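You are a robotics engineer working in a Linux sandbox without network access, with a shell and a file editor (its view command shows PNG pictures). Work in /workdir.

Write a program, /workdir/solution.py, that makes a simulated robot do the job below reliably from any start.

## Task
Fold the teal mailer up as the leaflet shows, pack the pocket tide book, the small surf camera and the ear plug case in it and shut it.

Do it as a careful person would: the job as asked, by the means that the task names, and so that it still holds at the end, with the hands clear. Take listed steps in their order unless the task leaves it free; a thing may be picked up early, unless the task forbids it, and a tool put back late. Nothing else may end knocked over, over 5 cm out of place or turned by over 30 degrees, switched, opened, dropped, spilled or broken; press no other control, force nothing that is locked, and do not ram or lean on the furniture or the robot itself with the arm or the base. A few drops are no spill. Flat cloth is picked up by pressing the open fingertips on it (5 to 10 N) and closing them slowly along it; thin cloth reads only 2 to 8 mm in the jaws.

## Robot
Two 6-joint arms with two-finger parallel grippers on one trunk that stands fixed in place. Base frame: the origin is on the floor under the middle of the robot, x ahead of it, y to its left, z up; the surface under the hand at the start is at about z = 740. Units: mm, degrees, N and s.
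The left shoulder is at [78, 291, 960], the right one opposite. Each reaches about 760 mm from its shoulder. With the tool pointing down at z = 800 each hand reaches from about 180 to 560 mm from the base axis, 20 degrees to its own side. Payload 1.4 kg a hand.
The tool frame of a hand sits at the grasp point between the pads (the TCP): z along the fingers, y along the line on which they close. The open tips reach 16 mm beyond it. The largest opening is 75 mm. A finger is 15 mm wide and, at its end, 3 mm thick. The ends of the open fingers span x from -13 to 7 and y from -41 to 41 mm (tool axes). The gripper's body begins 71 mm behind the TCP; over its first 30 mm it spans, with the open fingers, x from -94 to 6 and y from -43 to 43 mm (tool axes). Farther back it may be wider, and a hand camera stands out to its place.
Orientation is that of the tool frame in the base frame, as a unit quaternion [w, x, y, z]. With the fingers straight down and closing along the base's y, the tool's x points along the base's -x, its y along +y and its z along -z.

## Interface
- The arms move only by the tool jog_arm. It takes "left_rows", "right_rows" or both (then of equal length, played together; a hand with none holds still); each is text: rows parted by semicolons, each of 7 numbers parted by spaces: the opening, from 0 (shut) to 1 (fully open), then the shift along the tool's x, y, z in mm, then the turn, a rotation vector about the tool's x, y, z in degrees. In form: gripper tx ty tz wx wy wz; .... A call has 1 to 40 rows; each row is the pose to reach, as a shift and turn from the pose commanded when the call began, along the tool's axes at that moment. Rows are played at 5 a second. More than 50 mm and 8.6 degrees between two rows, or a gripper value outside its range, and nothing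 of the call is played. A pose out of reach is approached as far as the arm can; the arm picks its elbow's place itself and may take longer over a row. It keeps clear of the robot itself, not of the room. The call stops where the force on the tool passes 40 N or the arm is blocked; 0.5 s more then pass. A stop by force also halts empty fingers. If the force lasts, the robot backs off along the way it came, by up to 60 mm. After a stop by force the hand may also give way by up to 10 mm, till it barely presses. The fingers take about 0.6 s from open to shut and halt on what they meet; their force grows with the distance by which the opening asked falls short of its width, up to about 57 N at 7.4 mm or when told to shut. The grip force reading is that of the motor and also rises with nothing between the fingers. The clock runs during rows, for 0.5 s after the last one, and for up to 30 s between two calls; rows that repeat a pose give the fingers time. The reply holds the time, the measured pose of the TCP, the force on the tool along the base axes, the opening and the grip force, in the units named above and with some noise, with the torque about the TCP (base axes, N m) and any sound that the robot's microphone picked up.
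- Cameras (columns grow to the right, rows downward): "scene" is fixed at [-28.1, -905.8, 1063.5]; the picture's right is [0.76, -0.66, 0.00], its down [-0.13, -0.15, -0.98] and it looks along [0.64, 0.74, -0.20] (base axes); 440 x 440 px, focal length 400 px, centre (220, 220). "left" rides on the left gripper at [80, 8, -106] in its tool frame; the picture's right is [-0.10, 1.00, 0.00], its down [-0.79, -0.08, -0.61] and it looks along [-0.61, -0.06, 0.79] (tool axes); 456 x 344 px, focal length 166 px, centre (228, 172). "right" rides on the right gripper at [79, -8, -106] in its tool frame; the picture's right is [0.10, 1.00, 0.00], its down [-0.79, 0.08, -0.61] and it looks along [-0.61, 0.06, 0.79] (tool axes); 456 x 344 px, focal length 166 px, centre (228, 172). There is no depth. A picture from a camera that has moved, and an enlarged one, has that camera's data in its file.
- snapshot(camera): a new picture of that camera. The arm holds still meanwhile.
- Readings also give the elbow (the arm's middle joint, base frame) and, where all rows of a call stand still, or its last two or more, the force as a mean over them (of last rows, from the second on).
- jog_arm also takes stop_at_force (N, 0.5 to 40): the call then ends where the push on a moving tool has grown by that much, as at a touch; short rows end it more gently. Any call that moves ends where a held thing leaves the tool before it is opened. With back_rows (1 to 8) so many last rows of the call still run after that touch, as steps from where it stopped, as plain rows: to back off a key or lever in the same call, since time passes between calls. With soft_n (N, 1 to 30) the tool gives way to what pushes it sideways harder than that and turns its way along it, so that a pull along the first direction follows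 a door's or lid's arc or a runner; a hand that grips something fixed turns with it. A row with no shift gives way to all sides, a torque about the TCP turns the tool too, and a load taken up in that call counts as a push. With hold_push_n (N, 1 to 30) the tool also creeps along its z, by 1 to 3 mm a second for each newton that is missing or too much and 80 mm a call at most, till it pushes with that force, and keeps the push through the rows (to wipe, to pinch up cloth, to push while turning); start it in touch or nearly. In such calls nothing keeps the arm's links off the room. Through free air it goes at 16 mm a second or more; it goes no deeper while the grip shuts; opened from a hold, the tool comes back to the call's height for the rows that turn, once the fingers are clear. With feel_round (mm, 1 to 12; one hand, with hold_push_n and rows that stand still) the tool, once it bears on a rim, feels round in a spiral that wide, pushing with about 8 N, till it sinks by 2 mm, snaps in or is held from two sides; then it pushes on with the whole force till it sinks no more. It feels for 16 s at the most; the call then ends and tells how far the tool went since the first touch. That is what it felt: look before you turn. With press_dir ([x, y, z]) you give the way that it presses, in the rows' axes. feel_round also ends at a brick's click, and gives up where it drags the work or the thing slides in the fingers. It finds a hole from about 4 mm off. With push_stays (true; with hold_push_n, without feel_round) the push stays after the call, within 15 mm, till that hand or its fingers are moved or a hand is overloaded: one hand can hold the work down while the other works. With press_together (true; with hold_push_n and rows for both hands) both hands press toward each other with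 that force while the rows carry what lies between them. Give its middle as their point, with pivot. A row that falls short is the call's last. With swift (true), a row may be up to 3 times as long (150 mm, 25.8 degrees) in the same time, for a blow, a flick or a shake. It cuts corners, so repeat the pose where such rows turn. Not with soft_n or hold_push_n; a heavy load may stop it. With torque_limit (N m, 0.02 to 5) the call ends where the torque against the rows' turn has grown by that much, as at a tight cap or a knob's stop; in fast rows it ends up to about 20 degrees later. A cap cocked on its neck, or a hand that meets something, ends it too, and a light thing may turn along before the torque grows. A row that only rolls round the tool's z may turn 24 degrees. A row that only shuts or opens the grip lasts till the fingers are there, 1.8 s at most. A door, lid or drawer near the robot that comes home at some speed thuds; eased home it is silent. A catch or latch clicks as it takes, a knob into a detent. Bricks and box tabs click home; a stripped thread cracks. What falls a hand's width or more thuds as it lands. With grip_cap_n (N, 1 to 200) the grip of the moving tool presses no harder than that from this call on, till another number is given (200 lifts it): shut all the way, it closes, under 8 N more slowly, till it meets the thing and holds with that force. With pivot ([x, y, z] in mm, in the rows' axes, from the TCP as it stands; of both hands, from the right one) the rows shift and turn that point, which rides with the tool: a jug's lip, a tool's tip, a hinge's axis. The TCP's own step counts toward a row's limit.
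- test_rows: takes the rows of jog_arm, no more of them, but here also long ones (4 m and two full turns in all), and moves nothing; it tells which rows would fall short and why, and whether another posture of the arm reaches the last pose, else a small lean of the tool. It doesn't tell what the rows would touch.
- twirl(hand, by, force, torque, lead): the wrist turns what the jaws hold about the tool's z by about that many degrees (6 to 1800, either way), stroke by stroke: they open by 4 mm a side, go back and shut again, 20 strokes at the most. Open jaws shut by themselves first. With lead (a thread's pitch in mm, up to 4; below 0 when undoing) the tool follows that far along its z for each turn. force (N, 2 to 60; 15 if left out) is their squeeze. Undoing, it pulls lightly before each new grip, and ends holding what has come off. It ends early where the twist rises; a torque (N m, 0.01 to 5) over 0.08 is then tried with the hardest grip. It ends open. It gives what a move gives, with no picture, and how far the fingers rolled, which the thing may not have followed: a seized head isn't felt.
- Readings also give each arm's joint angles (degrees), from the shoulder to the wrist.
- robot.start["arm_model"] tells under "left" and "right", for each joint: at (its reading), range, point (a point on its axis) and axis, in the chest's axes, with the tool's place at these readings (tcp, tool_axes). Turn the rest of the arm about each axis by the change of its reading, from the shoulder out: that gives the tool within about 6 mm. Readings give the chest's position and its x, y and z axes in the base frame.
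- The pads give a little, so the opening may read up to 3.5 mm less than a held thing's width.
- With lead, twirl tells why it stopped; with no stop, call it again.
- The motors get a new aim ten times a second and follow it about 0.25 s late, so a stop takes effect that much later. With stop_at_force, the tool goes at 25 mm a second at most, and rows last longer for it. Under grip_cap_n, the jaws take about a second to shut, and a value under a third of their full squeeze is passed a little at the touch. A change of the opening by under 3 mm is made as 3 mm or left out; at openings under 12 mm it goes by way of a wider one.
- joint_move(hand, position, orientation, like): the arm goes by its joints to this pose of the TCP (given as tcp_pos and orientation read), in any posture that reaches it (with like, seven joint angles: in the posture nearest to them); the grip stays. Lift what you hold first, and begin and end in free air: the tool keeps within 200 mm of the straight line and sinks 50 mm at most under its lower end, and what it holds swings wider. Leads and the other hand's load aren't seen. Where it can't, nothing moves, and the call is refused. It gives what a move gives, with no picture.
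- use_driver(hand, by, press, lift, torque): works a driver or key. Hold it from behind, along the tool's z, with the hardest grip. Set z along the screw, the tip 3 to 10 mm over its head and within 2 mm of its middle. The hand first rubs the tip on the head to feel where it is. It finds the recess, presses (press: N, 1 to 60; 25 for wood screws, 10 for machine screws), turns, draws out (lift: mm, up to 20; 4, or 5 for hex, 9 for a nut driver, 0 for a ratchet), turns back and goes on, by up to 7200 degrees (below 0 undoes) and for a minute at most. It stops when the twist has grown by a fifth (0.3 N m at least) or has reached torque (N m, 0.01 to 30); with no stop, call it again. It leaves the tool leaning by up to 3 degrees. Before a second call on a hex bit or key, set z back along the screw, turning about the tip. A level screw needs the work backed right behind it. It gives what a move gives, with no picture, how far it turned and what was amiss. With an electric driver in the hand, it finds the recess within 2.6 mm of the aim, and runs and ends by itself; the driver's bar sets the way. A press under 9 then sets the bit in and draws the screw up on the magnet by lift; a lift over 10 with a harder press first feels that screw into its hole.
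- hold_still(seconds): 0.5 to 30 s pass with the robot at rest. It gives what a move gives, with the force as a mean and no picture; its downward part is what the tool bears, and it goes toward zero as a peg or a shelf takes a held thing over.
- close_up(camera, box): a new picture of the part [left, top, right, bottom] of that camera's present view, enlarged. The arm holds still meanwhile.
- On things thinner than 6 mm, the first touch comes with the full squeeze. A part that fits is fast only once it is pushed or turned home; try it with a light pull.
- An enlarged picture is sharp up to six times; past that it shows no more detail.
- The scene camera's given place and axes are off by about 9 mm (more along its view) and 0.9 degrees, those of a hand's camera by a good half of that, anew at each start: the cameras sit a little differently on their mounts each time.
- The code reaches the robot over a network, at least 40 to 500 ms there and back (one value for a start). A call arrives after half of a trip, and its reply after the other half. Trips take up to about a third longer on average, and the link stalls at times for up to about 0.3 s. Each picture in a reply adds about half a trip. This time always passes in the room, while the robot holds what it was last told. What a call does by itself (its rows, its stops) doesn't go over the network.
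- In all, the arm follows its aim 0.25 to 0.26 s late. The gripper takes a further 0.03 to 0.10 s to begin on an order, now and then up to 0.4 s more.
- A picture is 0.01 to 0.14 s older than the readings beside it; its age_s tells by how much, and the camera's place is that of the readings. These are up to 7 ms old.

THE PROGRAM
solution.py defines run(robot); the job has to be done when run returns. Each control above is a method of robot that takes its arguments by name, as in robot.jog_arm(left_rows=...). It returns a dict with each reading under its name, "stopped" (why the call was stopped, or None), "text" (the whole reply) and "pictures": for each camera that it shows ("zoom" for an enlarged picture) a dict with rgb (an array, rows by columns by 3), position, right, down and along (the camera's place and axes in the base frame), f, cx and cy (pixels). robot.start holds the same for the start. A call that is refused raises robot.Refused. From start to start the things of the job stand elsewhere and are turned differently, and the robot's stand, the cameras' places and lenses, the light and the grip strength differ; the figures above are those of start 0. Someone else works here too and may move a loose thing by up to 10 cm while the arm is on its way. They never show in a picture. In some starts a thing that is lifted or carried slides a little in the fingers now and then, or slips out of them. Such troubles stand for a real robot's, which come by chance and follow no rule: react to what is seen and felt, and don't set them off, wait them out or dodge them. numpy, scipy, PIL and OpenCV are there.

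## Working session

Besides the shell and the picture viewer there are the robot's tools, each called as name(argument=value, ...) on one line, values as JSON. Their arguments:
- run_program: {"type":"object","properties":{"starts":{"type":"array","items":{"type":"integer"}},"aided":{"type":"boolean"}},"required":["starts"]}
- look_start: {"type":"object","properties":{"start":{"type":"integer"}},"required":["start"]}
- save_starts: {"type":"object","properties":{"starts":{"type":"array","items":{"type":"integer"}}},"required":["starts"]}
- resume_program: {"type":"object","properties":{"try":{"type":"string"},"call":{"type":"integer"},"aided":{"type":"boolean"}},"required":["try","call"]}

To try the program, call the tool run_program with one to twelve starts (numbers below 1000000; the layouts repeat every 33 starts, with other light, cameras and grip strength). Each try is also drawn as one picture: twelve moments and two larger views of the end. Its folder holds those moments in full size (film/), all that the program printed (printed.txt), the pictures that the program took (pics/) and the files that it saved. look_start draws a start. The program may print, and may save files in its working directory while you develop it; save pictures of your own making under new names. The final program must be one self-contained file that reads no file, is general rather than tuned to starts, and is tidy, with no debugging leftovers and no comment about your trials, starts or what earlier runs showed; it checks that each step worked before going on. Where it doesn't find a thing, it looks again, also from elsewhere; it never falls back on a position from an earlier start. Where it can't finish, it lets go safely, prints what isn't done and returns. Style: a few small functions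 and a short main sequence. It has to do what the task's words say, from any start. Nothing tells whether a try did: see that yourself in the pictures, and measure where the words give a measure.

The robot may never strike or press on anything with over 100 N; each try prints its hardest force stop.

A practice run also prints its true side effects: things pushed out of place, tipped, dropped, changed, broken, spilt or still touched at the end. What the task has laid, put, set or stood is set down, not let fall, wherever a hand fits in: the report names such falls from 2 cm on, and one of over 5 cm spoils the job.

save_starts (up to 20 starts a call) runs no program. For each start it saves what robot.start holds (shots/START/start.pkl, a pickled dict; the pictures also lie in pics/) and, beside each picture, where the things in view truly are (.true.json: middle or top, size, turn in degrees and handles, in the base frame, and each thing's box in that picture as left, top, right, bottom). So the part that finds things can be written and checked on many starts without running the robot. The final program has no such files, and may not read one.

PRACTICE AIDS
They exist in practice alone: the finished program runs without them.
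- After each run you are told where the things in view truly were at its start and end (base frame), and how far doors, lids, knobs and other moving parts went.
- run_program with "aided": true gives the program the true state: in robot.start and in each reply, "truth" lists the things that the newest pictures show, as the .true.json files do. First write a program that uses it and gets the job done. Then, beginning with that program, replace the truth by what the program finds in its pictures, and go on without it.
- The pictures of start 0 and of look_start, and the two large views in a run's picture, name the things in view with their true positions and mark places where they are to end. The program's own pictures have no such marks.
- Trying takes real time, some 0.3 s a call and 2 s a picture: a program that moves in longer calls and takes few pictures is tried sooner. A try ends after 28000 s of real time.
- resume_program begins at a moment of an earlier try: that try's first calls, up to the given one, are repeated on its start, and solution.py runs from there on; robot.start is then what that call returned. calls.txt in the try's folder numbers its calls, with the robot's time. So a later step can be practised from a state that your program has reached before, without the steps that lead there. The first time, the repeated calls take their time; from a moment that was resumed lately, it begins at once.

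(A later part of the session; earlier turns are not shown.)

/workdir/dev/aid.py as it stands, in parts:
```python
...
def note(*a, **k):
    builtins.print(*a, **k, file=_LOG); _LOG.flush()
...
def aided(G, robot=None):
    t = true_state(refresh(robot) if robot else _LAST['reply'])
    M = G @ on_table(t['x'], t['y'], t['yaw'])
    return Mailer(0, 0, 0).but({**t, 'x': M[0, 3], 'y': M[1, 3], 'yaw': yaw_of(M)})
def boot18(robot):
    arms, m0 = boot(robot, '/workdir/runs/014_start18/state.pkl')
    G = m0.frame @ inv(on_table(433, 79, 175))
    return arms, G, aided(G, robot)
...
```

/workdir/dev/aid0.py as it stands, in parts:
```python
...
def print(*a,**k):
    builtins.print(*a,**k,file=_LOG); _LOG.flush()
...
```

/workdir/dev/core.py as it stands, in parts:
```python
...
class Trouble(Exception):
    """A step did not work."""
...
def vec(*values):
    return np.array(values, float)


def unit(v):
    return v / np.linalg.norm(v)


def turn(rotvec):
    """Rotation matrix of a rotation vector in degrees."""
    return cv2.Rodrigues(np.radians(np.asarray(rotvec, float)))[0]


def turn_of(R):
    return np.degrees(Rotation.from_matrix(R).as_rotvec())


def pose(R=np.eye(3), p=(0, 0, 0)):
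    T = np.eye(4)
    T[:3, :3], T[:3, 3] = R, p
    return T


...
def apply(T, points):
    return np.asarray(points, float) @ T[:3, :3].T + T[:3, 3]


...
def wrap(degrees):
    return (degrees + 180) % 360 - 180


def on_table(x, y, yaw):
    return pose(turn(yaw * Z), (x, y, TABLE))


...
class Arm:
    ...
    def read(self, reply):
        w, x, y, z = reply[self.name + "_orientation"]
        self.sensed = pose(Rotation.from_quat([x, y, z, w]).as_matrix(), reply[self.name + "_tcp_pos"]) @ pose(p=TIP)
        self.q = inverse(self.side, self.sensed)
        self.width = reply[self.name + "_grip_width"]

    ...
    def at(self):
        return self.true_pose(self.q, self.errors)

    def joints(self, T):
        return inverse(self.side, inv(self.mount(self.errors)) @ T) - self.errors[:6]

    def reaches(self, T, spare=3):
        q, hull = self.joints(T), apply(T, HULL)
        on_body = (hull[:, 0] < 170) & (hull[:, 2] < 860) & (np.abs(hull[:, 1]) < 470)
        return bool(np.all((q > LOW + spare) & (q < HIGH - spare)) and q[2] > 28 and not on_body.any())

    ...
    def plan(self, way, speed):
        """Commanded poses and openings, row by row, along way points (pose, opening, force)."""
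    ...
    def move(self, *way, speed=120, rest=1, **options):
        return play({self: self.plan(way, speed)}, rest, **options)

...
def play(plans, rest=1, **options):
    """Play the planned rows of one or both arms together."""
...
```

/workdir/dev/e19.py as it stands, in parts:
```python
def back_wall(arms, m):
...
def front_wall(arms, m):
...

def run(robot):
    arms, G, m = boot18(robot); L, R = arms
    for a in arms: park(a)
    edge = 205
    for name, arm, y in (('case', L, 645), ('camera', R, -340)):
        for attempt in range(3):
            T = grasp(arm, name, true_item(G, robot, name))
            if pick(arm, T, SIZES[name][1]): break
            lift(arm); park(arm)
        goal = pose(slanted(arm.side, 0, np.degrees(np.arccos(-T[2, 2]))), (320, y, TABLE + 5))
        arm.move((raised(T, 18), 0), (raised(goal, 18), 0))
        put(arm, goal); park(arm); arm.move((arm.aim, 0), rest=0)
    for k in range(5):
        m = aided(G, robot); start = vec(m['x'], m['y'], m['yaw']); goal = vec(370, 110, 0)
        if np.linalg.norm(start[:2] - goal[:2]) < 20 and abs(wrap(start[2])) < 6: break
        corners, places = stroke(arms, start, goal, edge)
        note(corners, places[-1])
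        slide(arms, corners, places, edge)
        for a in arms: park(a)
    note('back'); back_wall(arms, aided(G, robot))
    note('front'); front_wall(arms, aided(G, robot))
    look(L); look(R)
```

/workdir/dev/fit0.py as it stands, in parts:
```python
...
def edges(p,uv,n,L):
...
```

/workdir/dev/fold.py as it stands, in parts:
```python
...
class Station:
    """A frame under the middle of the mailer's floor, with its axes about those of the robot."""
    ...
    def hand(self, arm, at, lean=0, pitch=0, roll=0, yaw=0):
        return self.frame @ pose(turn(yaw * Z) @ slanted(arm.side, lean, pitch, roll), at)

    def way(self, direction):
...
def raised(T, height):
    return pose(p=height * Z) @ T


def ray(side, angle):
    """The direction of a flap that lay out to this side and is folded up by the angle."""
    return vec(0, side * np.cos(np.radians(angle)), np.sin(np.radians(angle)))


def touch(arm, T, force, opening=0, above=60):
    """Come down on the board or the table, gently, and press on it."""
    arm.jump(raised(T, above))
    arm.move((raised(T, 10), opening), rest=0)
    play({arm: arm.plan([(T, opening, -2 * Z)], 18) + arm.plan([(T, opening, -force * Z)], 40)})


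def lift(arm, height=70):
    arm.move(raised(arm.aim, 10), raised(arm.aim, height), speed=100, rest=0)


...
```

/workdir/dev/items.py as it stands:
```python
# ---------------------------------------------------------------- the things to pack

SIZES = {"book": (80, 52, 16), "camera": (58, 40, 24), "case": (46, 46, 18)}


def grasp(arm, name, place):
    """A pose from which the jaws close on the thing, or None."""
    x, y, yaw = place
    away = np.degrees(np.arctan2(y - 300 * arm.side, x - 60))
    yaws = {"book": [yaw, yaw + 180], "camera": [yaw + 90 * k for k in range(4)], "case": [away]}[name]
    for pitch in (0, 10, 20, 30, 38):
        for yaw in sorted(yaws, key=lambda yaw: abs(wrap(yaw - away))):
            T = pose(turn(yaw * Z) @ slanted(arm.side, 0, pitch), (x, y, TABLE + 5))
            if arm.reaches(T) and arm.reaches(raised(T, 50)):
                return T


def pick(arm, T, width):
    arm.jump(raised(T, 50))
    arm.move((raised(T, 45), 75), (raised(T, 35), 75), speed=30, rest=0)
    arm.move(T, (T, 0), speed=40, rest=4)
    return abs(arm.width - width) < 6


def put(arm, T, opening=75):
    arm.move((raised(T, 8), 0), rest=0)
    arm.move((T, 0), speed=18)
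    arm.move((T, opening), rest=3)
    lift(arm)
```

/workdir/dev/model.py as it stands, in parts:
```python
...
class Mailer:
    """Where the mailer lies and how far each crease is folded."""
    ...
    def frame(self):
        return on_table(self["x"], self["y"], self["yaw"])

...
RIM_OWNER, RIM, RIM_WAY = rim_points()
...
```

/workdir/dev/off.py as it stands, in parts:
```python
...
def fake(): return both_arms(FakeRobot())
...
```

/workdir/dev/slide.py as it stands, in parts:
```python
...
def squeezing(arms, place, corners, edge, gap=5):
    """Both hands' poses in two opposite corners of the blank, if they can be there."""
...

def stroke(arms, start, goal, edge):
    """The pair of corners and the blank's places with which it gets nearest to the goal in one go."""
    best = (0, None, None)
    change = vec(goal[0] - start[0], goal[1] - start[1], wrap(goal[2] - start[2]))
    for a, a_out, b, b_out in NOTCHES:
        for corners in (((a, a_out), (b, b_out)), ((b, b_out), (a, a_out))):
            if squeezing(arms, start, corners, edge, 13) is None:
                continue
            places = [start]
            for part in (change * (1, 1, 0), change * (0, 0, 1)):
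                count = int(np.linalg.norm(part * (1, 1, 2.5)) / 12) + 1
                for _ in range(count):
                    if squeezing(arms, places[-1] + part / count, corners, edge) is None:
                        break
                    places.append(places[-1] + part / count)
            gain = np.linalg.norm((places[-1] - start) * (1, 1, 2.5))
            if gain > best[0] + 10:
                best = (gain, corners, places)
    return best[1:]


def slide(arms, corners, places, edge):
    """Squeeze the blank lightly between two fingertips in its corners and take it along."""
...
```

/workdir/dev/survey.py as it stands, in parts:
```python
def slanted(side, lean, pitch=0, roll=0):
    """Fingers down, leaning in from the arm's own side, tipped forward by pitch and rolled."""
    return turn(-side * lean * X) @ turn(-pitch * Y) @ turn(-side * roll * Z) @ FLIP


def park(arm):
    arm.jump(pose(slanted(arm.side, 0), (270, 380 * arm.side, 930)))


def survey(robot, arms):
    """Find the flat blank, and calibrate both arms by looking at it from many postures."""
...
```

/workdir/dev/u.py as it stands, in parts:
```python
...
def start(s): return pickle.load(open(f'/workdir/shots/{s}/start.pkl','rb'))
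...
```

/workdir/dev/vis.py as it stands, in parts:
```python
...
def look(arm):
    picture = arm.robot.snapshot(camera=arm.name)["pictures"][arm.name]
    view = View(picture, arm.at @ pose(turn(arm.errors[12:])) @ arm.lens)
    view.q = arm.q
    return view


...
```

View /workdir/v/a.png

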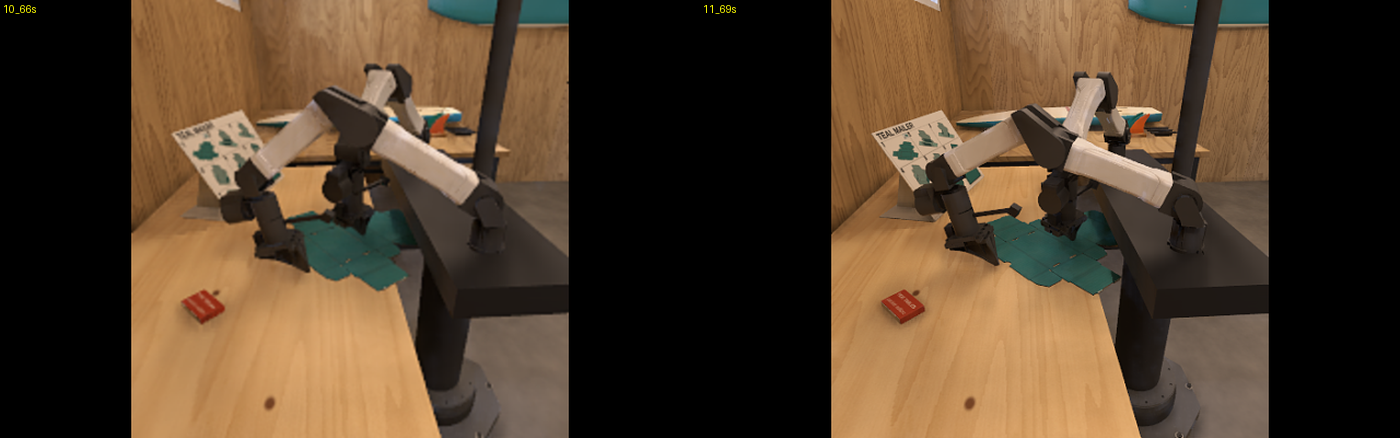

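```bash
cd /workdir/dev
python3 - <<'E'
s=open('/workdir/dev/slide.py').read()
s=s.replace("""                    if squeezing(arms, places[-1] + part / count, corners, edge) is None:
                        break
                    places.append(places[-1] + part / count)
""","""                    place = places[-1] + part / count
                    if squeezing(arms, place, corners, edge) is None or room(place) < min(room(start), 112):
                        break
                    places.append(place)
""")
s=s.replace("def stroke(",'''def room(place):
    """How far the flat blank stays from the robot's axis."""
    return np.linalg.norm(apply(on_table(*place), RIM)[:, :2], axis=1).min()


def stroke(''')
open('/workdir/dev/slide.py','w').write(s)
s=open('/workdir/dev/e19.py').read()
a=s.index("def run(")
s=s[:a]+'''def run(robot):
    arms, G, m = boot18(robot); L, R = arms
    edge = 205
    for a in arms: a.opening = 0
    for k in range(5):
        m = aided(G, robot); start = vec(m['x'], m['y'], m['yaw']); goal = vec(410, 135 if abs(m['yaw']) > 60 else 110, 0)
        if np.linalg.norm(start[:2] - goal[:2]) < 20 and abs(wrap(start[2])) < 6: break
        corners, places = stroke(arms, start, goal, edge)
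        note(corners, places[-1])
        slide(arms, corners, places, edge)
        for a in arms: park(a)
    note('back'); back_wall(arms, aided(G, robot))
    note('front'); front_wall(arms, aided(G, robot))
    look(L); look(R)
'''
open('/workdir/dev/e19.py','w').write(s)
s=open('/workdir/dev/aid.py').read()
s+='''

def guarded(f):
    def run(robot):
        try: f(robot)
        except Exception as e:
            import traceback
            note(traceback.format_exc()[-700:]); builtins.print('ERR', repr(e)[:200])
    return run
'''
open('/workdir/dev/aid.py','w').write(s)
E
cat > mk.sh <<'E'
#!/bin/sh
cd /workdir/dev; cat core.py model.py vis.py survey.py aid.py fold.py slide.py items.py "$@" > ../solution.py; echo "run = guarded(run)" >> ../solution.py; python3 -m py_compile ../solution.py
E
cat > lg.sh <<'E'
#!/bin/sh
# last run's log, compact
cd /workdir/runs; d=${D:-$(ls | tail -1)}; echo $d; cat $d/log.txt | sed -E 's/\.[0-9]([] ])/\1/g; s/\.([] ])/\1/g; s/  +/ /g; s/\[ /[/g; s/ \]/]/g; s/-0([] ])/0\1/g' | cut -c1-${W:-190} | tail -${1:-40}
E
chmod +x lg.sh; ./mk.sh e19.py
```

```text
(no output)
```

resume_program(try="035_start18", call=32, aided=true)

```text
start 18: the program ran to its end; ended at 69 s after 11 calls; force stops 0; side effects: none; picture: runs/036_start18/film.png
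truly, at the start (base frame, mm): teal mailer middle [433.0, 79.0, 741.0], turned 175.0 degrees; pocket tide book middle [633.0, 312.0, 748.0], turned 135.0 degrees; teal mailer inside top [432.0, 75.0, 743.0], turned 175.0 degrees; small surf camera middle [420.0, -291.0, 752.0], turned 172.0 degrees; ear plug case middle [297.0, 305.0, 749.0], turned -176.0 degrees; teal mailer right back ear middle [315.0, 4.0, 741.0], turned to 0.0 degrees (shut 90.0, open 0.0); teal mailer right lid wing middle [316.0, -82.0, 741.0], turned to 0.0 degrees (shut 90.0, open 0.0); teal mailer right wall top middle [276.0, 92.0, 741.0], turned to -0.0 degrees (shut 90.0, open 0.0); teal mailer right inner wall middle [242.0, 95.0, 741.0], turned to -0.0 degrees (shut 90.0, open 0.0); teal mailer right outer wall middle [311.0, 89.0, 741.0], turned to -0.0 degrees (shut 90.0, open 0.0); teal mailer right front ear middle [329.0, 172.0, 741.0], turned to -0.0 degrees (shut 90.0, open 0.0); teal mailer back wall middle [426.0, -7.0, 741.0], turned to -0.0 degrees (shut 90.0, open 0.0); teal mailer lid middle [418.0, -90.0, 741.0], turned to -0.0 degrees (shut 90.0, open 0.0); teal mailer front wall middle [440.0, 164.0, 741.0], turned to 0.0 degrees (shut 90.0, open 0.0); teal mailer tuck flap middle [412.0, -170.0, 741.0], turned to -0.0 degrees (shut 90.0, open 0.0); teal mailer left lid wing middle [521.0, -99.0, 741.0], turned to 0.0 degrees (shut 90.0, open 0.0)
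truly, at the end (base frame, mm): teal mailer middle [403.0, 51.0, 742.0], turned 95.0 degrees; pocket tide book middle [633.0, 312.0, 748.0], turned 135.0 degrees; teal mailer inside top [399.0, 51.0, 743.0], turned 95.0 degrees; small surf camera middle [299.0, -339.0, 752.0], turned 179.0 degrees; ear plug case middle [320.0, 633.0, 749.0], turned -178.0 degrees; teal mailer right front ear middle [478.0, 169.0, 742.0], turned to -0.0 degrees (shut 90.0, open 0.0); teal mailer back wall middle [318.0, 44.0, 742.0], turned to -0.1 degrees (shut 90.0, open 0.0); teal mailer lid middle [234.0, 37.0, 741.0], turned to 0.1 degrees (shut 90.0, open 0.0); teal mailer right lid wing middle [226.0, 139.0, 742.0], turned to 0.1 degrees (shut 90.0, open 0.0); teal mailer right back ear middle [310.0, 155.0, 742.0], turned to 0.2 degrees (shut 90.0, open 0.0); teal mailer right outer wall middle [393.0, 173.0, 742.0], turned to -0.0 degrees (shut 90.0, open 0.0); teal mailer right wall top middle [390.0, 208.0, 742.0], turned to 0.1 degrees (shut 90.0, open 0.0); teal mailer right inner wall middle [388.0, 242.0, 742.0], turned to 0.0 degrees (shut 90.0, open 0.0); teal mailer tuck flap middle [154.0, 30.0, 742.0], turned to 0.0 degrees (shut 90.0, open 0.0); teal mailer front wall middle [488.0, 58.0, 742.0], turned to -0.0 degrees (shut 90.0, open 0.0); teal mailer left lid wing middle [243.0, -65.0, 742.0], turned to 0.1 degrees (shut 90.0, open 0.0)
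truly, parts that move: teal mailer right back ear turns from 90 (shut) to 0 (open) degrees: 0 at the start, 0 to 0.2 on the way, 0.2 at the end; teal mailer right lid wing turns from 90 (shut) to 0 (open) degrees: 0 at the start, 0 to 0.1 on the way, 0.1 at the end; teal mailer right wall top turns from 90 (shut) to 0 (open) degrees: -0 at the start, -0 to 0.1 on the way, 0.1 at the end; teal mailer right inner wall turns from 90 (shut) to 0 (open) degrees: -0 at the start, -0 to -0 on the way, 0 at the end; teal mailer right outer wall turns from 90 (shut) to 0 (open) degrees: -0 at the start, -0 to -0 on the way, -0 at the end; teal mailer right front ear turns from 90 (shut) to 0 (open) degrees: -0 at the start, -0 to -0 on the way, -0 at the end; teal mailer back wall turns from 90 (shut) to 0 (open) degrees: -0 at the start, -0.1 to -0 on the way, -0.1 at the end; teal mailer lid turns from 90 (shut) to 0 (open) degrees: -0 at the start, -0 to 0.1 on the way, 0.1 at the end
ERR Trouble('a move was stopped: out of reach')
```

```bash
/workdir/dev/lg.sh 75
```

```text
036_start18
(((136, -56), (1, -1)), ((-136, 56), (-1, 1))) [410 135 42]
t50 l[307 161 791] e[3 -3 5] F[1 1 2] w0 M(433 79 175 t0) 
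t51 l[300 165 749] e[-3 0 -1] F[0 0 2] w0 M(433 79 175 t0) 
t53 l[300 165 742] e[-3 1 1] F[0 0 8] w0 M(433 79 175 t0) 
t55 r[585 9 785] e[-6 3 0] F[3 2 0] w0 M(433 79 175 t0) 
t56 r[588 8 747] e[-2 1 -3] F[1 1 0] w0 M(433 79 175 t0) 
t58 r[588 7 743] e[-3 1 2] F[-2 -1 7] w0 M(433 79 175 t0) 
t67 l[488 211 742] e[-66 25 1] F[-1 4 5] w0 r[297 90 745] e[32 6 4] F[0 -6 3] w0 M(404 54 96 t0) 
t69 l[496 210 742] e[0 0 0] F[-2 1 2] w0 r[292 80 764] e[0 0 0] F[-2 -4 -1] w0 M(403 51 95 t0) |left hand out of reach, approached as far as the arm can: row 5 (row 5: the arm would meet the
Traceback (most recent call last):
 File "solution.py", line 581, in run
 try: f(robot)
 ~^^^^^^^
 File "solution.py", line 785, in run
 slide(arms, corners, places, edge)
 ~~~~~^^^^^^^^^^^^^^^^^^^^^^^^^^^^^
 File "solution.py", line 715, in slide
 play({arm: arm.plan([T], 40) + arm.plan([raised(T, 45)], 100) for arm, T in zip(arms, away)})
 ~~~~^^^^^^^^^^^^^^^^^^^^^^^^^^^^^^^^^^^^^^^^^^^^^^^^^^^^^^^^^^^^^^^^^^^^^^^^^^^^^^^^^^^^^^^^^
 File "solution.py", line 211, in play
 raise Trouble(f"a move was stopped: {reply['stopped'] or 'out of reach'}") from watch(reply, list(plans))
<run_path>.Trouble: a move was stopped: out of reach
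```

```bash
cd /workdir/dev
cat > slide.py <<'E'
# ---------------------------------------------------------------- sliding the flat blank

# pairs of opposite inner corners, each with its way out, and the sense of turning that the pair drives best
NOTCHES = [((136, -56), (1, -1), (-136, 56), (-1, 1), 1), ((136, 56), (1, 1), (-136, -56), (-1, -1), -1),
           ((78, 218), (1, 0.4), (-136, -56), (-1, -1), -1), ((-78, 218), (-1, 0.4), (136, -56), (1, -1), 1)]


def upright(arm, point):
    """The most upright pose in which the fingers' ends reach a point, or None."""
    away = np.degrees(np.arctan2(point[1] - 300 * arm.side, point[0] - 60))
    for pitch in sorted(range(-20, 41, 2), key=abs):
        T = pose(turn(0.7 * away * Z) @ slanted(arm.side, 0, pitch), point)
        if arm.reaches(T) and arm.reaches(raised(T, 45)):
            return T


def squeezing(arms, place, corners, edge, gap=5):
    """Both hands' poses in two opposite corners of the blank, if they can be there."""
    poses = [upright(arm, apply(on_table(*place), (*(corner + gap * vec(*out)), 1.5))) for arm, (corner, out) in zip(arms, corners)]
    if poses[0] is None or poses[1] is None or min(T[0, 3] for T in poses) < edge + 12:
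        return None
    apart = poses[0][:3, 3] - poses[1][:3, 3]
    return poses if apart[1] > 0.3 * abs(apart[0]) else None


def room(place):
    """How far the flat blank stays from the robot's axis."""
    return np.linalg.norm(apply(on_table(*place), RIM)[:, :2], axis=1).min()


def stroke(arms, start, goal, edge):
    """The pair of corners and the blank's places with which it gets nearest to the goal in one go."""
    best = (0, None, None)
    change = vec(goal[0] - start[0], goal[1] - start[1], wrap(goal[2] - start[2]))
    for a, a_out, b, b_out, sense in NOTCHES:
        most = 180 if sense * change[2] > 0 else 50
        for corners in (((a, a_out), (b, b_out)), ((b, b_out), (a, a_out))):
            if squeezing(arms, start, corners, edge, 13) is None:
                continue
            places = [start]
            for part in (change * (1, 1, 0), np.clip(change[2], -most, most) * Z):
                count = int(np.linalg.norm(part * (1, 1, 2.5)) / 12) + 1
                for _ in range(count):
                    place = places[-1] + part / count
                    if squeezing(arms, place, corners, edge) is None or room(place) < min(room(start), 112):
                        break
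                    places.append(place)
            gain = np.linalg.norm((places[-1] - start) * (1, 1, 2.5))
            if gain > best[0] + 10:
                best = (gain, corners, places)
    return best[1:]


def slide(arms, corners, places, edge):
    """Cage the blank between two fingertips in its corners and take it along."""
    for arm, T in zip(arms, squeezing(arms, places[0], corners, edge, 13)):
        touch(arm, T, 3, above=45)
    rows = {arm: [] for arm in arms}
    for index, place in enumerate(places[:1] + places[1:]):
        poses = squeezing(arms, place, corners, edge)
        for arm, T, other in zip(arms, poses, poses[::-1]):
            drag = 2 * unit(T[:3, 3] - arm.aim[:3, 3] + 1e-3 * X) * (1, 1, 0)
            rows[arm] += arm.plan([(T, 0, drag + unit(other[:3, 3] - T[:3, 3]) - 3 * Z)], 130 if index else 30)
        count = max(len(part) for part in rows.values())
        rows = {arm: part + part[-1:] * (count - len(part)) for arm, part in rows.items()}
    play(rows, rest=2)
    away = [pose(p=11 * unit((arm.aim - arm.other.aim)[:3, 3] * (1, 1, 0)) + 3 * Z) @ arm.aim for arm in arms]
    play({arm: arm.plan([T], 40) + arm.plan([raised(T, 45)], 100) for arm, T in zip(arms, away)})


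E
./mk.sh e19.py
```

```text
(no output)
```

resume_program(try="035_start18", call=32, aided=true)

```text
start 18: the program ran to its end; ended at 102 s after 31 calls; force stops 0; side effects: lost mailer right back ear is still touched; lost mailer right side is still touched; lost mailer left side is still touched; lost mailer left front ear is still touched; picture: runs/037_start18/film.png
truly, at the start (base frame, mm): teal mailer middle [433.0, 79.0, 741.0], turned 175.0 degrees; pocket tide book middle [633.0, 312.0, 748.0], turned 135.0 degrees; teal mailer inside top [432.0, 75.0, 743.0], turned 175.0 degrees; small surf camera middle [420.0, -291.0, 752.0], turned 172.0 degrees; ear plug case middle [297.0, 305.0, 749.0], turned -176.0 degrees; teal mailer right back ear middle [315.0, 4.0, 741.0], turned to 0.0 degrees (shut 90.0, open 0.0); teal mailer right lid wing middle [316.0, -82.0, 741.0], turned to 0.0 degrees (shut 90.0, open 0.0); teal mailer right wall top middle [276.0, 92.0, 741.0], turned to -0.0 degrees (shut 90.0, open 0.0); teal mailer right inner wall middle [242.0, 95.0, 741.0], turned to -0.0 degrees (shut 90.0, open 0.0); teal mailer right outer wall middle [311.0, 89.0, 741.0], turned to -0.0 degrees (shut 90.0, open 0.0); teal mailer right front ear middle [329.0, 172.0, 741.0], turned to -0.0 degrees (shut 90.0, open 0.0); teal mailer back wall middle [426.0, -7.0, 741.0], turned to -0.0 degrees (shut 90.0, open 0.0); teal mailer lid middle [418.0, -90.0, 741.0], turned to -0.0 degrees (shut 90.0, open 0.0); teal mailer front wall middle [440.0, 164.0, 741.0], turned to 0.0 degrees (shut 90.0, open 0.0); teal mailer tuck flap middle [412.0, -170.0, 741.0], turned to -0.0 degrees (shut 90.0, open 0.0); teal mailer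 left lid wing middle [521.0, -99.0, 741.0], turned to 0.0 degrees (shut 90.0, open 0.0)
truly, at the end (base frame, mm): teal mailer middle [401.0, 128.0, 741.0], turned -2.0 degrees; pocket tide book middle [633.0, 312.0, 748.0], turned 135.0 degrees; teal mailer inside top [401.0, 132.0, 743.0], turned -2.0 degrees; ear plug case middle [320.0, 633.0, 749.0], turned -178.0 degrees; teal mailer left front ear middle [287.0, 48.0, 742.0], turned to 0.2 degrees (shut 90.0, open 0.0); teal mailer right back ear middle [515.0, 209.0, 742.0], turned to 0.1 degrees (shut 90.0, open 0.0); teal mailer right wall top middle [559.0, 123.0, 742.0], turned to 0.1 degrees (shut 90.0, open 0.0); teal mailer right outer wall middle [524.0, 124.0, 742.0], turned to 0.0 degrees (shut 90.0, open 0.0); teal mailer left wall top middle [244.0, 133.0, 742.0], turned to 0.3 degrees (shut 90.0, open 0.0); teal mailer left outer wall middle [279.0, 132.0, 742.0], turned to 0.0 degrees (shut 90.0, open 0.0); teal mailer right inner wall middle [593.0, 122.0, 742.0], turned to 0.0 degrees (shut 90.0, open 0.0); teal mailer left inner wall middle [210.0, 134.0, 742.0], turned to -0.0 degrees (shut 90.0, open 0.0); teal mailer right lid wing middle [509.0, 294.0, 742.0], turned to 0.1 degrees (shut 90.0, open 0.0); teal mailer front wall middle [399.0, 43.0, 742.0], turned to 0.1 degrees (shut 90.0, open 0.0); teal mailer back wall middle [404.0, 214.0, 742.0], turned to 0.0 degrees (shut 90.0, open 0.0); teal mailer right front ear middle [510.0, 41.0, 742.0], turned to 0.1 degrees (shut 90.0, open 0.0)
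truly, parts that move: teal mailer right back ear turns from 90 (shut) to 0 (open) degrees: 0 at the start, 0 to 0.1 on the way, 0.1 at the end; teal mailer right lid wing turns from 90 (shut) to 0 (open) degrees: 0 at the start, 0 to 0.1 on the way, 0.1 at the end; teal mailer right wall top turns from 90 (shut) to 0 (open) degrees: -0 at the start, -0 to 0.1 on the way, 0.1 at the end; teal mailer right inner wall turns from 90 (shut) to 0 (open) degrees: -0 at the start, -0 to -0 on the way, 0 at the end; teal mailer right outer wall turns from 90 (shut) to 0 (open) degrees: -0 at the start, -0 to -0 on the way, 0 at the end; teal mailer right front ear turns from 90 (shut) to 0 (open) degrees: -0 at the start, -0 to 0.1 on the way, 0.1 at the end; teal mailer back wall turns from 90 (shut) to 0 (open) degrees: -0 at the start, -0 to -0 on the way, 0 at the end; teal mailer lid turns from 90 (shut) to 0 (open) degrees: -0 at the start, -0 to -0 on the way, -0 at the end
ERR Trouble('the left hand cannot reach [561. 200. 790.]')
```

```bash
/workdir/dev/lg.sh 100 | grep -v "^t.* [lr]\[[0-9]* -*[0-9]* \(7[5-9].\|[89]..\|74[6-9]\)\] e[^M]*w0 M([0-9 -]*t0) *$"
```

```text
037_start18
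(((136, -56), (1, -1)), ((-136, 56), (-1, 1))) [410 135 125]
t53 l[300 165 742] e[-3 0 0] F[0 0 7] w0 M(433 79 175 t0) 
t58 r[587 7 743] e[-3 1 2] F[-1 0 7] w0 M(432 79 175 t0) 
t63 l[359 275 742] e[-16 -9 0] F[-3 -4 6] w0 r[444 -7 745] e[1 7 3] F[6 2 4] w0 M(405 99 145 t0) 
(((136, -56), (1, -1)), ((-136, 56), (-1, 1))) [410 135 95]
t72 l[331 242 741] e[-3 0 0] F[-1 0 7] w0 M(405 96 145 t0) 
t77 r[500 -37 741] e[-3 1 0] F[-6 -3 6] w0 M(405 96 145 t0) 
t82 l[444 285 741] e[-12 4 0] F[-6 1 6] w0 r[364 -14 741] e[0 -3 0] F[3 -1 1] w0 M(396 128 98 t0) 
(((136, 56), (1, 1)), ((-136, -56), (-1, -1))) [410 135 0]
t91 l[318 273 741] e[-3 1 0] F[-1 1 8] w0 M(397 128 97 t0) 
t96 r[493 -4 742] e[-6 0 0] F[0 1 6] w0 M(397 128 97 t0) 
t102 l[553 193 742] e[2 -3 1] F[5 0 3] w0 r[267 74 742] e[-1 0 1] F[-2 -6 4] w0 M(401 128 -2 t0) 
 File "solution.py", line 788, in run
 slide(arms, corners, places, edge)
 ~~~~~^^^^^^^^^^^^^^^^^^^^^^^^^^^^^
 File "solution.py", line 718, in slide
 play({arm: arm.plan([T], 40) + arm.plan([raised(T, 45)], 100) for arm, T in zip(arms, away)})
 ~~~~~~~~^^^^^^^^^^^^^^^^^^^^^^
 File "solution.py", line 168, in plan
 rows.append((self.command(step, F + (force - F) * k / count, before), opening))
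 ~~~~~~~~~~~~^^^^^^^^^^^^^^^^^^^^^^^^^^^^^^^^^^^^^^^^^^^
 File "solution.py", line 149, in command
 raise Trouble(f"the {self.name} hand cannot reach {T[:3, 3].round()}")
<run_path>.Trouble: the left hand cannot reach [561 200 790]
```

```bash
cd /workdir/dev; python3 - <<'E'
s=open('slide.py').read()
a=s.index("    away = [pose(p=11"); 
s=s[:a]+'''    away = squeezing(arms, places[-1], corners, edge - 20, 13) or poses
    play({arm: arm.plan([raised(T, 3)], 40) + arm.plan([raised(T, 45)], 100) for arm, T in zip(arms, away)})


'''
open('slide.py','w').write(s)
s=open('e19.py').read()
a=s.index("    edge = 205"); b=s.index("    note('back')")
s=s[:a]+'''    for a in arms: a.opening = 0
    for a in arms: a.move(upright(a, a.at[:3, 3] + (8 * a.side, 4 * a.side, 2)), speed=40); lift(a, 45)
    for a in arms: park(a)
'''+s[b:]
open('e19.py','w').write(s)
E
./mk.sh e19.py; tail -3 ../runs/037_start18/calls.txt
```

```text
61 93.8 s jog_arm
62 95.6 s jog_arm
63 102.1 s jog_arm
```

resume_program(try="037_start18", call=63, aided=true)

```text
start 18: the program ran to its end; ended at 130 s after 18 calls; force stops 0; side effects: lost mailer is still touched; lost mailer flap is still touched; picture: runs/038_start18/film.png
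truly, at the start (base frame, mm): teal mailer middle [433.0, 79.0, 741.0], turned 175.0 degrees; pocket tide book middle [633.0, 312.0, 748.0], turned 135.0 degrees; teal mailer inside top [432.0, 75.0, 743.0], turned 175.0 degrees; small surf camera middle [420.0, -291.0, 752.0], turned 172.0 degrees; ear plug case middle [297.0, 305.0, 749.0], turned -176.0 degrees; teal mailer right back ear middle [315.0, 4.0, 741.0], turned to 0.0 degrees (shut 90.0, open 0.0); teal mailer right lid wing middle [316.0, -82.0, 741.0], turned to 0.0 degrees (shut 90.0, open 0.0); teal mailer right wall top middle [276.0, 92.0, 741.0], turned to -0.0 degrees (shut 90.0, open 0.0); teal mailer right inner wall middle [242.0, 95.0, 741.0], turned to -0.0 degrees (shut 90.0, open 0.0); teal mailer right outer wall middle [311.0, 89.0, 741.0], turned to -0.0 degrees (shut 90.0, open 0.0); teal mailer right front ear middle [329.0, 172.0, 741.0], turned to -0.0 degrees (shut 90.0, open 0.0); teal mailer back wall middle [426.0, -7.0, 741.0], turned to -0.0 degrees (shut 90.0, open 0.0); teal mailer lid middle [418.0, -90.0, 741.0], turned to -0.0 degrees (shut 90.0, open 0.0); teal mailer front wall middle [440.0, 164.0, 741.0], turned to 0.0 degrees (shut 90.0, open 0.0); teal mailer tuck flap middle [412.0, -170.0, 741.0], turned to -0.0 degrees (shut 90.0, open 0.0); teal mailer left lid wing middle [521.0, -99.0, 741.0], turned to 0.0 degrees (shut 90.0, open 0.0)
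truly, at the end (base frame, mm): teal mailer middle [401.0, 130.0, 741.0], turned -3.0 degrees; pocket tide book middle [633.0, 312.0, 748.0], turned 135.0 degrees; teal mailer inside top [402.0, 134.0, 743.0], turned -3.0 degrees; small surf camera middle [299.0, -339.0, 752.0], turned 179.0 degrees; ear plug case middle [320.0, 633.0, 749.0], turned -178.0 degrees; teal mailer tuck flap middle [416.0, 374.0, 782.0], turned to 1.8 degrees (shut 90.0, open 0.0); teal mailer front wall middle [396.0, 44.0, 742.0], turned to 0.4 degrees (shut 90.0, open 0.0); teal mailer lid middle [411.0, 297.0, 762.0], turned to 6.3 degrees (shut 90.0, open 0.0); teal mailer back wall middle [406.0, 215.0, 746.0], turned to 7.4 degrees (shut 90.0, open 0.0); teal mailer right front ear middle [507.0, 39.0, 742.0], turned to 0.1 degrees (shut 90.0, open 0.0); teal mailer left front ear middle [285.0, 52.0, 742.0], turned to 0.0 degrees (shut 90.0, open 0.0); teal mailer right outer wall middle [524.0, 122.0, 742.0], turned to 0.2 degrees (shut 90.0, open 0.0); teal mailer left outer wall middle [279.0, 137.0, 742.0], turned to 0.1 degrees (shut 90.0, open 0.0); teal mailer right lid wing middle [514.0, 291.0, 762.0], turned to 0.1 degrees (shut 90.0, open 0.0); teal mailer left lid wing middle [309.0, 303.0, 762.0], turned to 0.1 degrees (shut 90.0, open 0.0); teal mailer right wall top middle [558.0, 120.0, 742.0], turned to 0.1 degrees (shut 90.0, open 0.0)
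truly, parts that move: teal mailer right back ear turns from 90 (shut) to 0 (open) degrees: 0 at the start, 0 to 0.1 on the way, 0.1 at the end; teal mailer right lid wing turns from 90 (shut) to 0 (open) degrees: 0 at the start, 0 to 0.1 on the way, 0.1 at the end; teal mailer right wall top turns from 90 (shut) to 0 (open) degrees: -0 at the start, -0 to 0.1 on the way, 0.1 at the end; teal mailer right inner wall turns from 90 (shut) to 0 (open) degrees: -0 at the start, -0 to -0 on the way, 0 at the end; teal mailer right outer wall turns from 90 (shut) to 0 (open) degrees: -0 at the start, -0 to 0.2 on the way, 0.2 at the end; teal mailer right front ear turns from 90 (shut) to 0 (open) degrees: -0 at the start, -0 to 0.1 on the way, 0.1 at the end; teal mailer back wall turns from 90 (shut) to 0 (open) degrees: -0 at the start, -0 to 7.4 on the way, 7.4 at the end; teal mailer lid turns from 90 (shut) to 0 (open) degrees: -0 at the start, -0 to 6.3 on the way, 6.3 at the end
ERR Trouble('a move was stopped: out of reach')
```

```bash
/workdir/dev/lg.sh 100 | sed -n '/^back/,$p'
```

```text
back
t112 r[408 111 805] e[-5 0 1] F[-5 -2 2] w0 M(401 130 -4 t0) 
t114 r[410 111 751] e[-3 0 -2] F[-2 -2 2] w0 M(401 130 -4 t0) 
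t116 r[412 110 740] e[-1 0 -3] F[-2 -2 20] w0 M(401 130 -4 t0) 
t118 l[424 408 788] e[-3 0 3] F[-1 0 0] w0 M(401 130 -4 t0) 
t119 l[426 408 754] e[-1 0 -1] F[0 0 1] w30 M(401 130 -4 t0) 
t121 l[424 409 746] e[-3 0 1] F[-1 -1 9] w30 M(401 130 -4 t0) 
t122 l[424 401 747] e[-2 1 2] F[3 8 4] w31 M(401 130 -4 t0) 
t127 l[423 382 768] e[-8 -21 3] F[0 0 1] w30 M(401 130 -3 t0) tu2 li5 ba6
under -22.760277260074076 16.70731994960142
t129 l[429 388 765] e[0 0 0] F[-1 -2 0] w30 M(401 130 -3 t0) tu2 li4 ba4
t130 l[427 383 786] e[0 0 0] F[-4 -3 1] w30 M(401 130 -3 t0) tu2 li6 ba7 |left hand out of reach, approached as far as the arm can: row 4 (row 4: joint 4 at its end (1 is at the shoulder); s
se(p=-arm.bearing),
 ~~~~~~~~^^^^^^^^^^^^^^^^^^^^^^^^^^^^^^^^^^^^^^^^^^^^^^^^^^^^^^^^^^^^^^^^^^^^^^^^^^^^^^^^^^^^^^^^^^^^^^^^^^^^^^^^^^^^^^^^^^^^^^
 opening, station.way(force * ray(arm.side, angle + 90))) for angle, radius, force in path], speed=speed)
 ^^^^^^^^^^^^^^^^^^^^^^^^^^^^^^^^^^^^^^^^^^^^^^^^^^^^^^^^^^^^^^^^^^^^^^^^^^^^^^^^^^^^^^^^^^^^^^^^^^^^^^^^
 File "solution.py", line 180, in move
 return play({self: self.plan(way, speed)}, rest, **options)
 File "solution.py", line 211, in play
 raise Trouble(f"a move was stopped: {reply['stopped'] or 'out of reach'}") from watch(reply, list(plans))
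<run_path>.Trouble: a move was stopped: out of reach
```

```bash
cd /workdir/dev; python3 - <<'E'
s=open('fold.py').read()
s=s.replace('''        return self.frame @ pose(turn(yaw * Z) @ slanted(arm.side, lean, pitch, roll), at)
''','''        """The hand's pose; it is pitched as much more or less as the arm needs to get there."""
        poses = (self.frame @ pose(turn(yaw * Z) @ slanted(arm.side, lean, pitch + extra, roll), at)
                 for extra in sorted(range(-20, 41, 2), key=abs))
        for T in poses:
            if arm.reaches(T):
                return T
        raise Trouble(f"the {arm.name} hand cannot reach {apply(self.frame, at).round()}")
''')
open('fold.py','w').write(s)
E
cat > t5.py <<'E'
from off import *
L,R=fake()
def extra(S,arm,at,lean,pitch=0):
    try: T=S.hand(arm,at,lean,pitch)
    except Trouble: return 'X'
    return '%.0f'%np.linalg.norm(turn_of(T[:3,:3].T@S.frame[:3,:3]@slanted(arm.side,lean,pitch)))
for x0,y0 in ((370,110),(410,135),(410,110),(410,70),(410,40),(450,70),(490,30),(490,0)):
    m=Mailer(x0,y0,0); S=Station(m)
    print(x0,y0,'hold',extra(S,R,(0,-25,4),55),'under',extra(S,L,(0,288,1),16,-4),extra(S,L,(0,264,14),48,10),'sweep',[extra(S,L,vec(0,54,0)+r*ray(1,a),50) for a,r in ((10,205),(30,205),(50,205),(12,250),(80,200),(85,55),(165,50))],'hold2',extra(S,L,(-40,11,4),-3,20),extra(S,L,(-110,-10,255),0,25),
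      'front',extra(S,R,(25,-126,1),16,-4),[extra(S,R,vec(25,-54,0)+48*ray(-1,a),l) for a,l in ((20,50),(90,50),(165,62))])
print(L.joints(Station(Mailer(418,133,0)).frame@pose(slanted(1,50),vec(0,54,0)+205*ray(1,25))))
E
python3 t5.py
```

```text
370 110 hold 0 under 0 0 sweep ['0', '0', '0', '0', '0', '0', '0'] hold2 0 0 front 0 ['0', '0', '0']
410 135 hold 0 under 0 0 sweep ['0', '2', '2', '8', '0', '0', '0'] hold2 0 0 front 0 ['0', '0', '0']
410 110 hold 0 under 0 0 sweep ['0', '0', '0', '4', '0', '0', '0'] hold2 0 0 front 0 ['0', '0', '0']
410 70 hold 0 under 0 0 sweep ['0', '0', '0', '0', '0', '0', '0'] hold2 0 0 front 0 ['0', '0', '0']
410 40 hold 0 under 0 0 sweep ['0', '0', '0', '0', '0', '0', '0'] hold2 0 0 front 0 ['0', '0', '0']
450 70 hold 0 under 0 0 sweep ['0', '0', '0', '2', '0', '0', '0'] hold2 0 0 front 0 ['0', '0', '0']
490 30 hold 0 under 0 0 sweep ['0', '0', '0', '4', '0', '0', '0'] hold2 0 0 front 2 ['0', '0', '0']
490 0 hold 0 under 0 0 sweep ['0', '0', '0', '0', '0', '0', '0'] hold2 0 0 front 0 ['0', '0', '0']
[-27.7  61.6  60.   87.5  47.3 -39.3]
```

```bash
cd /workdir/dev; sed -i 's/def reaches(self, T, spare=3):/def reaches(self, T, spare=5):/; s/and q\[2\] > 28 and/and q[2] > 32 and/' core.py; ./mk.sh e19.py
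```

```text
(no output)
```

resume_program(try="037_start18", call=63, aided=true)

```text
start 18: the program ran to its end; ended at 216 s after 49 calls; force stops 0; side effects: none; picture: runs/039_start18/film.png
truly, at the start (base frame, mm): teal mailer middle [433.0, 79.0, 741.0], turned 175.0 degrees; pocket tide book middle [633.0, 312.0, 748.0], turned 135.0 degrees; teal mailer inside top [432.0, 75.0, 743.0], turned 175.0 degrees; small surf camera middle [420.0, -291.0, 752.0], turned 172.0 degrees; ear plug case middle [297.0, 305.0, 749.0], turned -176.0 degrees; teal mailer right back ear middle [315.0, 4.0, 741.0], turned to 0.0 degrees (shut 90.0, open 0.0); teal mailer right lid wing middle [316.0, -82.0, 741.0], turned to 0.0 degrees (shut 90.0, open 0.0); teal mailer right wall top middle [276.0, 92.0, 741.0], turned to -0.0 degrees (shut 90.0, open 0.0); teal mailer right inner wall middle [242.0, 95.0, 741.0], turned to -0.0 degrees (shut 90.0, open 0.0); teal mailer right outer wall middle [311.0, 89.0, 741.0], turned to -0.0 degrees (shut 90.0, open 0.0); teal mailer right front ear middle [329.0, 172.0, 741.0], turned to -0.0 degrees (shut 90.0, open 0.0); teal mailer back wall middle [426.0, -7.0, 741.0], turned to -0.0 degrees (shut 90.0, open 0.0); teal mailer lid middle [418.0, -90.0, 741.0], turned to -0.0 degrees (shut 90.0, open 0.0); teal mailer front wall middle [440.0, 164.0, 741.0], turned to 0.0 degrees (shut 90.0, open 0.0); teal mailer tuck flap middle [412.0, -170.0, 741.0], turned to -0.0 degrees (shut 90.0, open 0.0); teal mailer left lid wing middle [521.0, -99.0, 741.0], turned to 0.0 degrees (shut 90.0, open 0.0)
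truly, at the end (base frame, mm): teal mailer middle [402.0, 135.0, 741.0], turned 0.0 degrees; pocket tide book middle [633.0, 312.0, 748.0], turned 135.0 degrees; teal mailer inside top [402.0, 139.0, 743.0], turned 0.0 degrees; small surf camera middle [299.0, -339.0, 752.0], turned 179.0 degrees; teal mailer front wall middle [402.0, 78.0, 773.0], turned to 84.1 degrees (shut 90.0, open 0.0); teal mailer lid middle [403.0, 198.0, 857.0], turned to -0.2 degrees (shut 90.0, open 0.0); teal mailer back wall middle [403.0, 191.0, 773.0], turned to 85.6 degrees (shut 90.0, open 0.0); teal mailer left lid wing middle [300.0, 198.0, 857.0], turned to 0.1 degrees (shut 90.0, open 0.0); teal mailer right front ear middle [513.0, 77.0, 771.0], turned to -0.9 degrees (shut 90.0, open 0.0); teal mailer left back ear middle [292.0, 198.0, 771.0], turned to -15.0 degrees (shut 90.0, open 0.0); teal mailer left front ear middle [291.0, 78.0, 771.0], turned to -0.7 degrees (shut 90.0, open 0.0); teal mailer left outer wall middle [280.0, 136.0, 742.0], turned to 0.6 degrees (shut 90.0, open 0.0); teal mailer tuck flap middle [403.0, 204.0, 937.0], turned to 1.0 degrees (shut 90.0, open 0.0); teal mailer left wall top middle [245.0, 136.0, 742.0], turned to 0.1 degrees (shut 90.0, open 0.0); teal mailer right outer wall middle [525.0, 134.0, 742.0], turned to 0.7 degrees (shut 90.0, open 0.0); teal mailer right lid wing middle [505.0, 197.0, 857.0], turned to -0.3 degrees (shut 90.0, open 0.0)
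truly, parts that move: teal mailer right back ear turns from 90 (shut) to 0 (open) degrees: 0 at the start, -31.5 to 1.1 on the way, -15 at the end; teal mailer right lid wing turns from 90 (shut) to 0 (open) degrees: 0 at the start, -0.3 to 0.1 on the way, -0.3 at the end; teal mailer right wall top turns from 90 (shut) to 0 (open) degrees: -0 at the start, -0.1 to 0.1 on the way, -0.1 at the end; teal mailer right inner wall turns from 90 (shut) to 0 (open) degrees: -0 at the start, -0 to -0 on the way, 0 at the end; teal mailer right outer wall turns from 90 (shut) to 0 (open) degrees: -0 at the start, -0 to 0.8 on the way, 0.7 at the end; teal mailer right front ear turns from 90 (shut) to 0 (open) degrees: -0 at the start, -13.5 to 0.1 on the way, -0.9 at the end; teal mailer back wall turns from 90 (shut) to 0 (open) degrees: -0 at the start, -0 to 147.9 on the way, 85.6 at the end; teal mailer lid turns from 90 (shut) to 0 (open) degrees: -0 at the start, -6.8 to 11.8 on the way, -0.2 at the end
```

```bash
/workdir/dev/lg.sh 100 | sed -n '/^under/,$p'
```

```text
under -21.666852814839956 17.976281281023578
t129 l[425 389 766] e[0 0 0] F[-4 -3 0] w30 M(401 130 -3 t0) tu2 li4 ba4 Rbe1
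t133 l[422 310 909] e[0 -1 0] F[3 5 -1] w30 M(401 130 -3 t0) tu4 li12 ba42 Rbe1
t137 l[423 425 804] e[-1 0 0] F[-3 -3 2] w30 M(401 130 -3 t0) tu1 ba16 li1 Rbe1
t139 l[425 387 776] e[1 1 0] F[-1 0 1] w0 M(401 130 -3 t0) tu1 li1 ba16 Rbe1
t144 l[416 222 938] e[-1 -2 0] F[4 3 0] w0 M(401 130 -3 t0) tu3 li10 ba75 Rbe1
t147 l[414 188 804] e[-2 -6 7] F[0 3 3] w0 M(401 130 -3 t0) ba96 li1 Rbe1 tu1
t149 l[413 149 784] e[-1 -4 6] F[1 3 6] w0 M(401 130 -3 t0) ba137 li1 Rbe-5 Lbe-5 tu1
t150 l[413 142 775] e[-1 1 21] F[-2 5 13] w0 M(401 130 -3 t0) ba146 li-4 Rbe-26 Lbe-26 tu1 |the right forearm leant on something, up to 5 N
t161 l[413 142 775] e[-1 1 21] F[-3 6 13] w0 M(401 130 -3 t0) ba148 li-7 Rbe-32 Lbe-32 tu1
t165 l[421 296 846] e[1 0 0] F[-3 -1 1] w0 M(401 130 -3 t0) ba87 tu1 Rbe-15 Lbe-15
t167 r[411 109 812] e[-2 -1 -1] F[6 2 -2] w0 M(401 130 -3 t0) ba87 tu1 Lbe-15 Rbe-15
t169 l[270 379 929] e[0 0 -1] F[4 1 1] w0 M(401 130 -3 t0) ba87 Lbe-15 Rbe-15 tu1
t170 r[274 -379 928] e[4 0 -1] F[2 0 0] w0 M(401 130 -3 t0) tu1 Lbe-15 ba87 Rbe-15
front
t172 l[311 312 996] e[0 2 1] F[0 0 -1] w0 M(401 130 -3 t0) tu1 Lbe-15 ba87 Rbe-15
t175 l[374 144 803] e[0 1 0] F[-2 1 1] w0 M(401 130 -3 t0) ba87 Lbe-15 tu1 Rbe-15
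t176 l[375 146 803] e[0 -1 0] F[2 -1 0] w0 M(401 130 -3 t0) ba87 Lbe-15 tu1 Rbe-15
t177 l[372 149 752] e[-3 1 -1] F[-2 0 2] w0 M(401 130 -3 t0) ba87 Lbe-15 Rbe-15
t180 l[367 151 744] e[-7 3 0] F[-3 0 25] w0 M(401 130 -3 t0) ba87 Lbe-15 Rbe-15
t182 r[433 25 794] e[-1 2 9] F[-1 -1 0] w0 M(401 130 -3 t0) ba87 Lbe-15 Rbe-15
t183 r[432 23 753] e[-2 0 -1] F[0 -1 0] w30 M(401 130 -3 t0) ba87 Lbe-15 Rbe-15
t184 r[431 21 746] e[-2 -2 1] F[0 0 9] w30 M(401 130 -3 t0) ba87 Lbe-15 Rbe-15
t186 r[432 35 748] e[-2 2 3] F[-2 -9 4] w31 M(401 130 -3 t0) ba87 Lbe-15 Rbe-15
t191 r[434 34 759] e[-4 6 0] F[1 -5 -1] w30 M(401 131 -3 t0) fr10 ba87 Lbe-15 Rbe-15
under -6.22223386696777 9.17803161484602
t193 r[432 37 755] e[-5 -5 -5] F[-4 -3 1] w30 M(401 131 -3 t0) fr9 ba87 Lbe-15 Rbe-15
t196 r[432 92 802] e[-6 1 -2] F[-4 -6 1] w30 M(401 131 -2 t0) fr92 ba87 Lbe-15 Rbe-15
t198 r[438 120 790] e[0 1 -1] F[-3 -7 5] w30 M(401 131 -2 t0) fr136 ba87 Lfe-2 Lbe-15 Rfe-2 Rbe-15
t200 r[441 127 786] e[1 -7 18] F[-5 -13 14] w29 M(402 134 -1 t0) fr141 ba86 Lfe-13 Lo1 Lbe-15 Rfe-13 Ro1 Rbe-15
t210 r[441 127 786] e[1 -7 18] F[-5 -10 13] w29 M(402 135 0 t0) fr141 ba86 Lfe-14 Lo1 Lbe-15 Rfe-14 Ro1 Rbe-15
t213 r[436 61 794] e[-1 -1 -3] F[3 2 -2] w30 M(402 135 0 t0) fr84 ba86 Lo1 Lbe-15 Lfe-1 Rfe-1 Ro1 Rbe-15
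t215 l[377 149 814] e[1 0 0] F[0 1 -2] w0 M(402 135 0 t0) fr84 ba86 Rfe-1 Lbe-15 Lfe-1 Lo1 tu1 Ro1 Rbe-15
```

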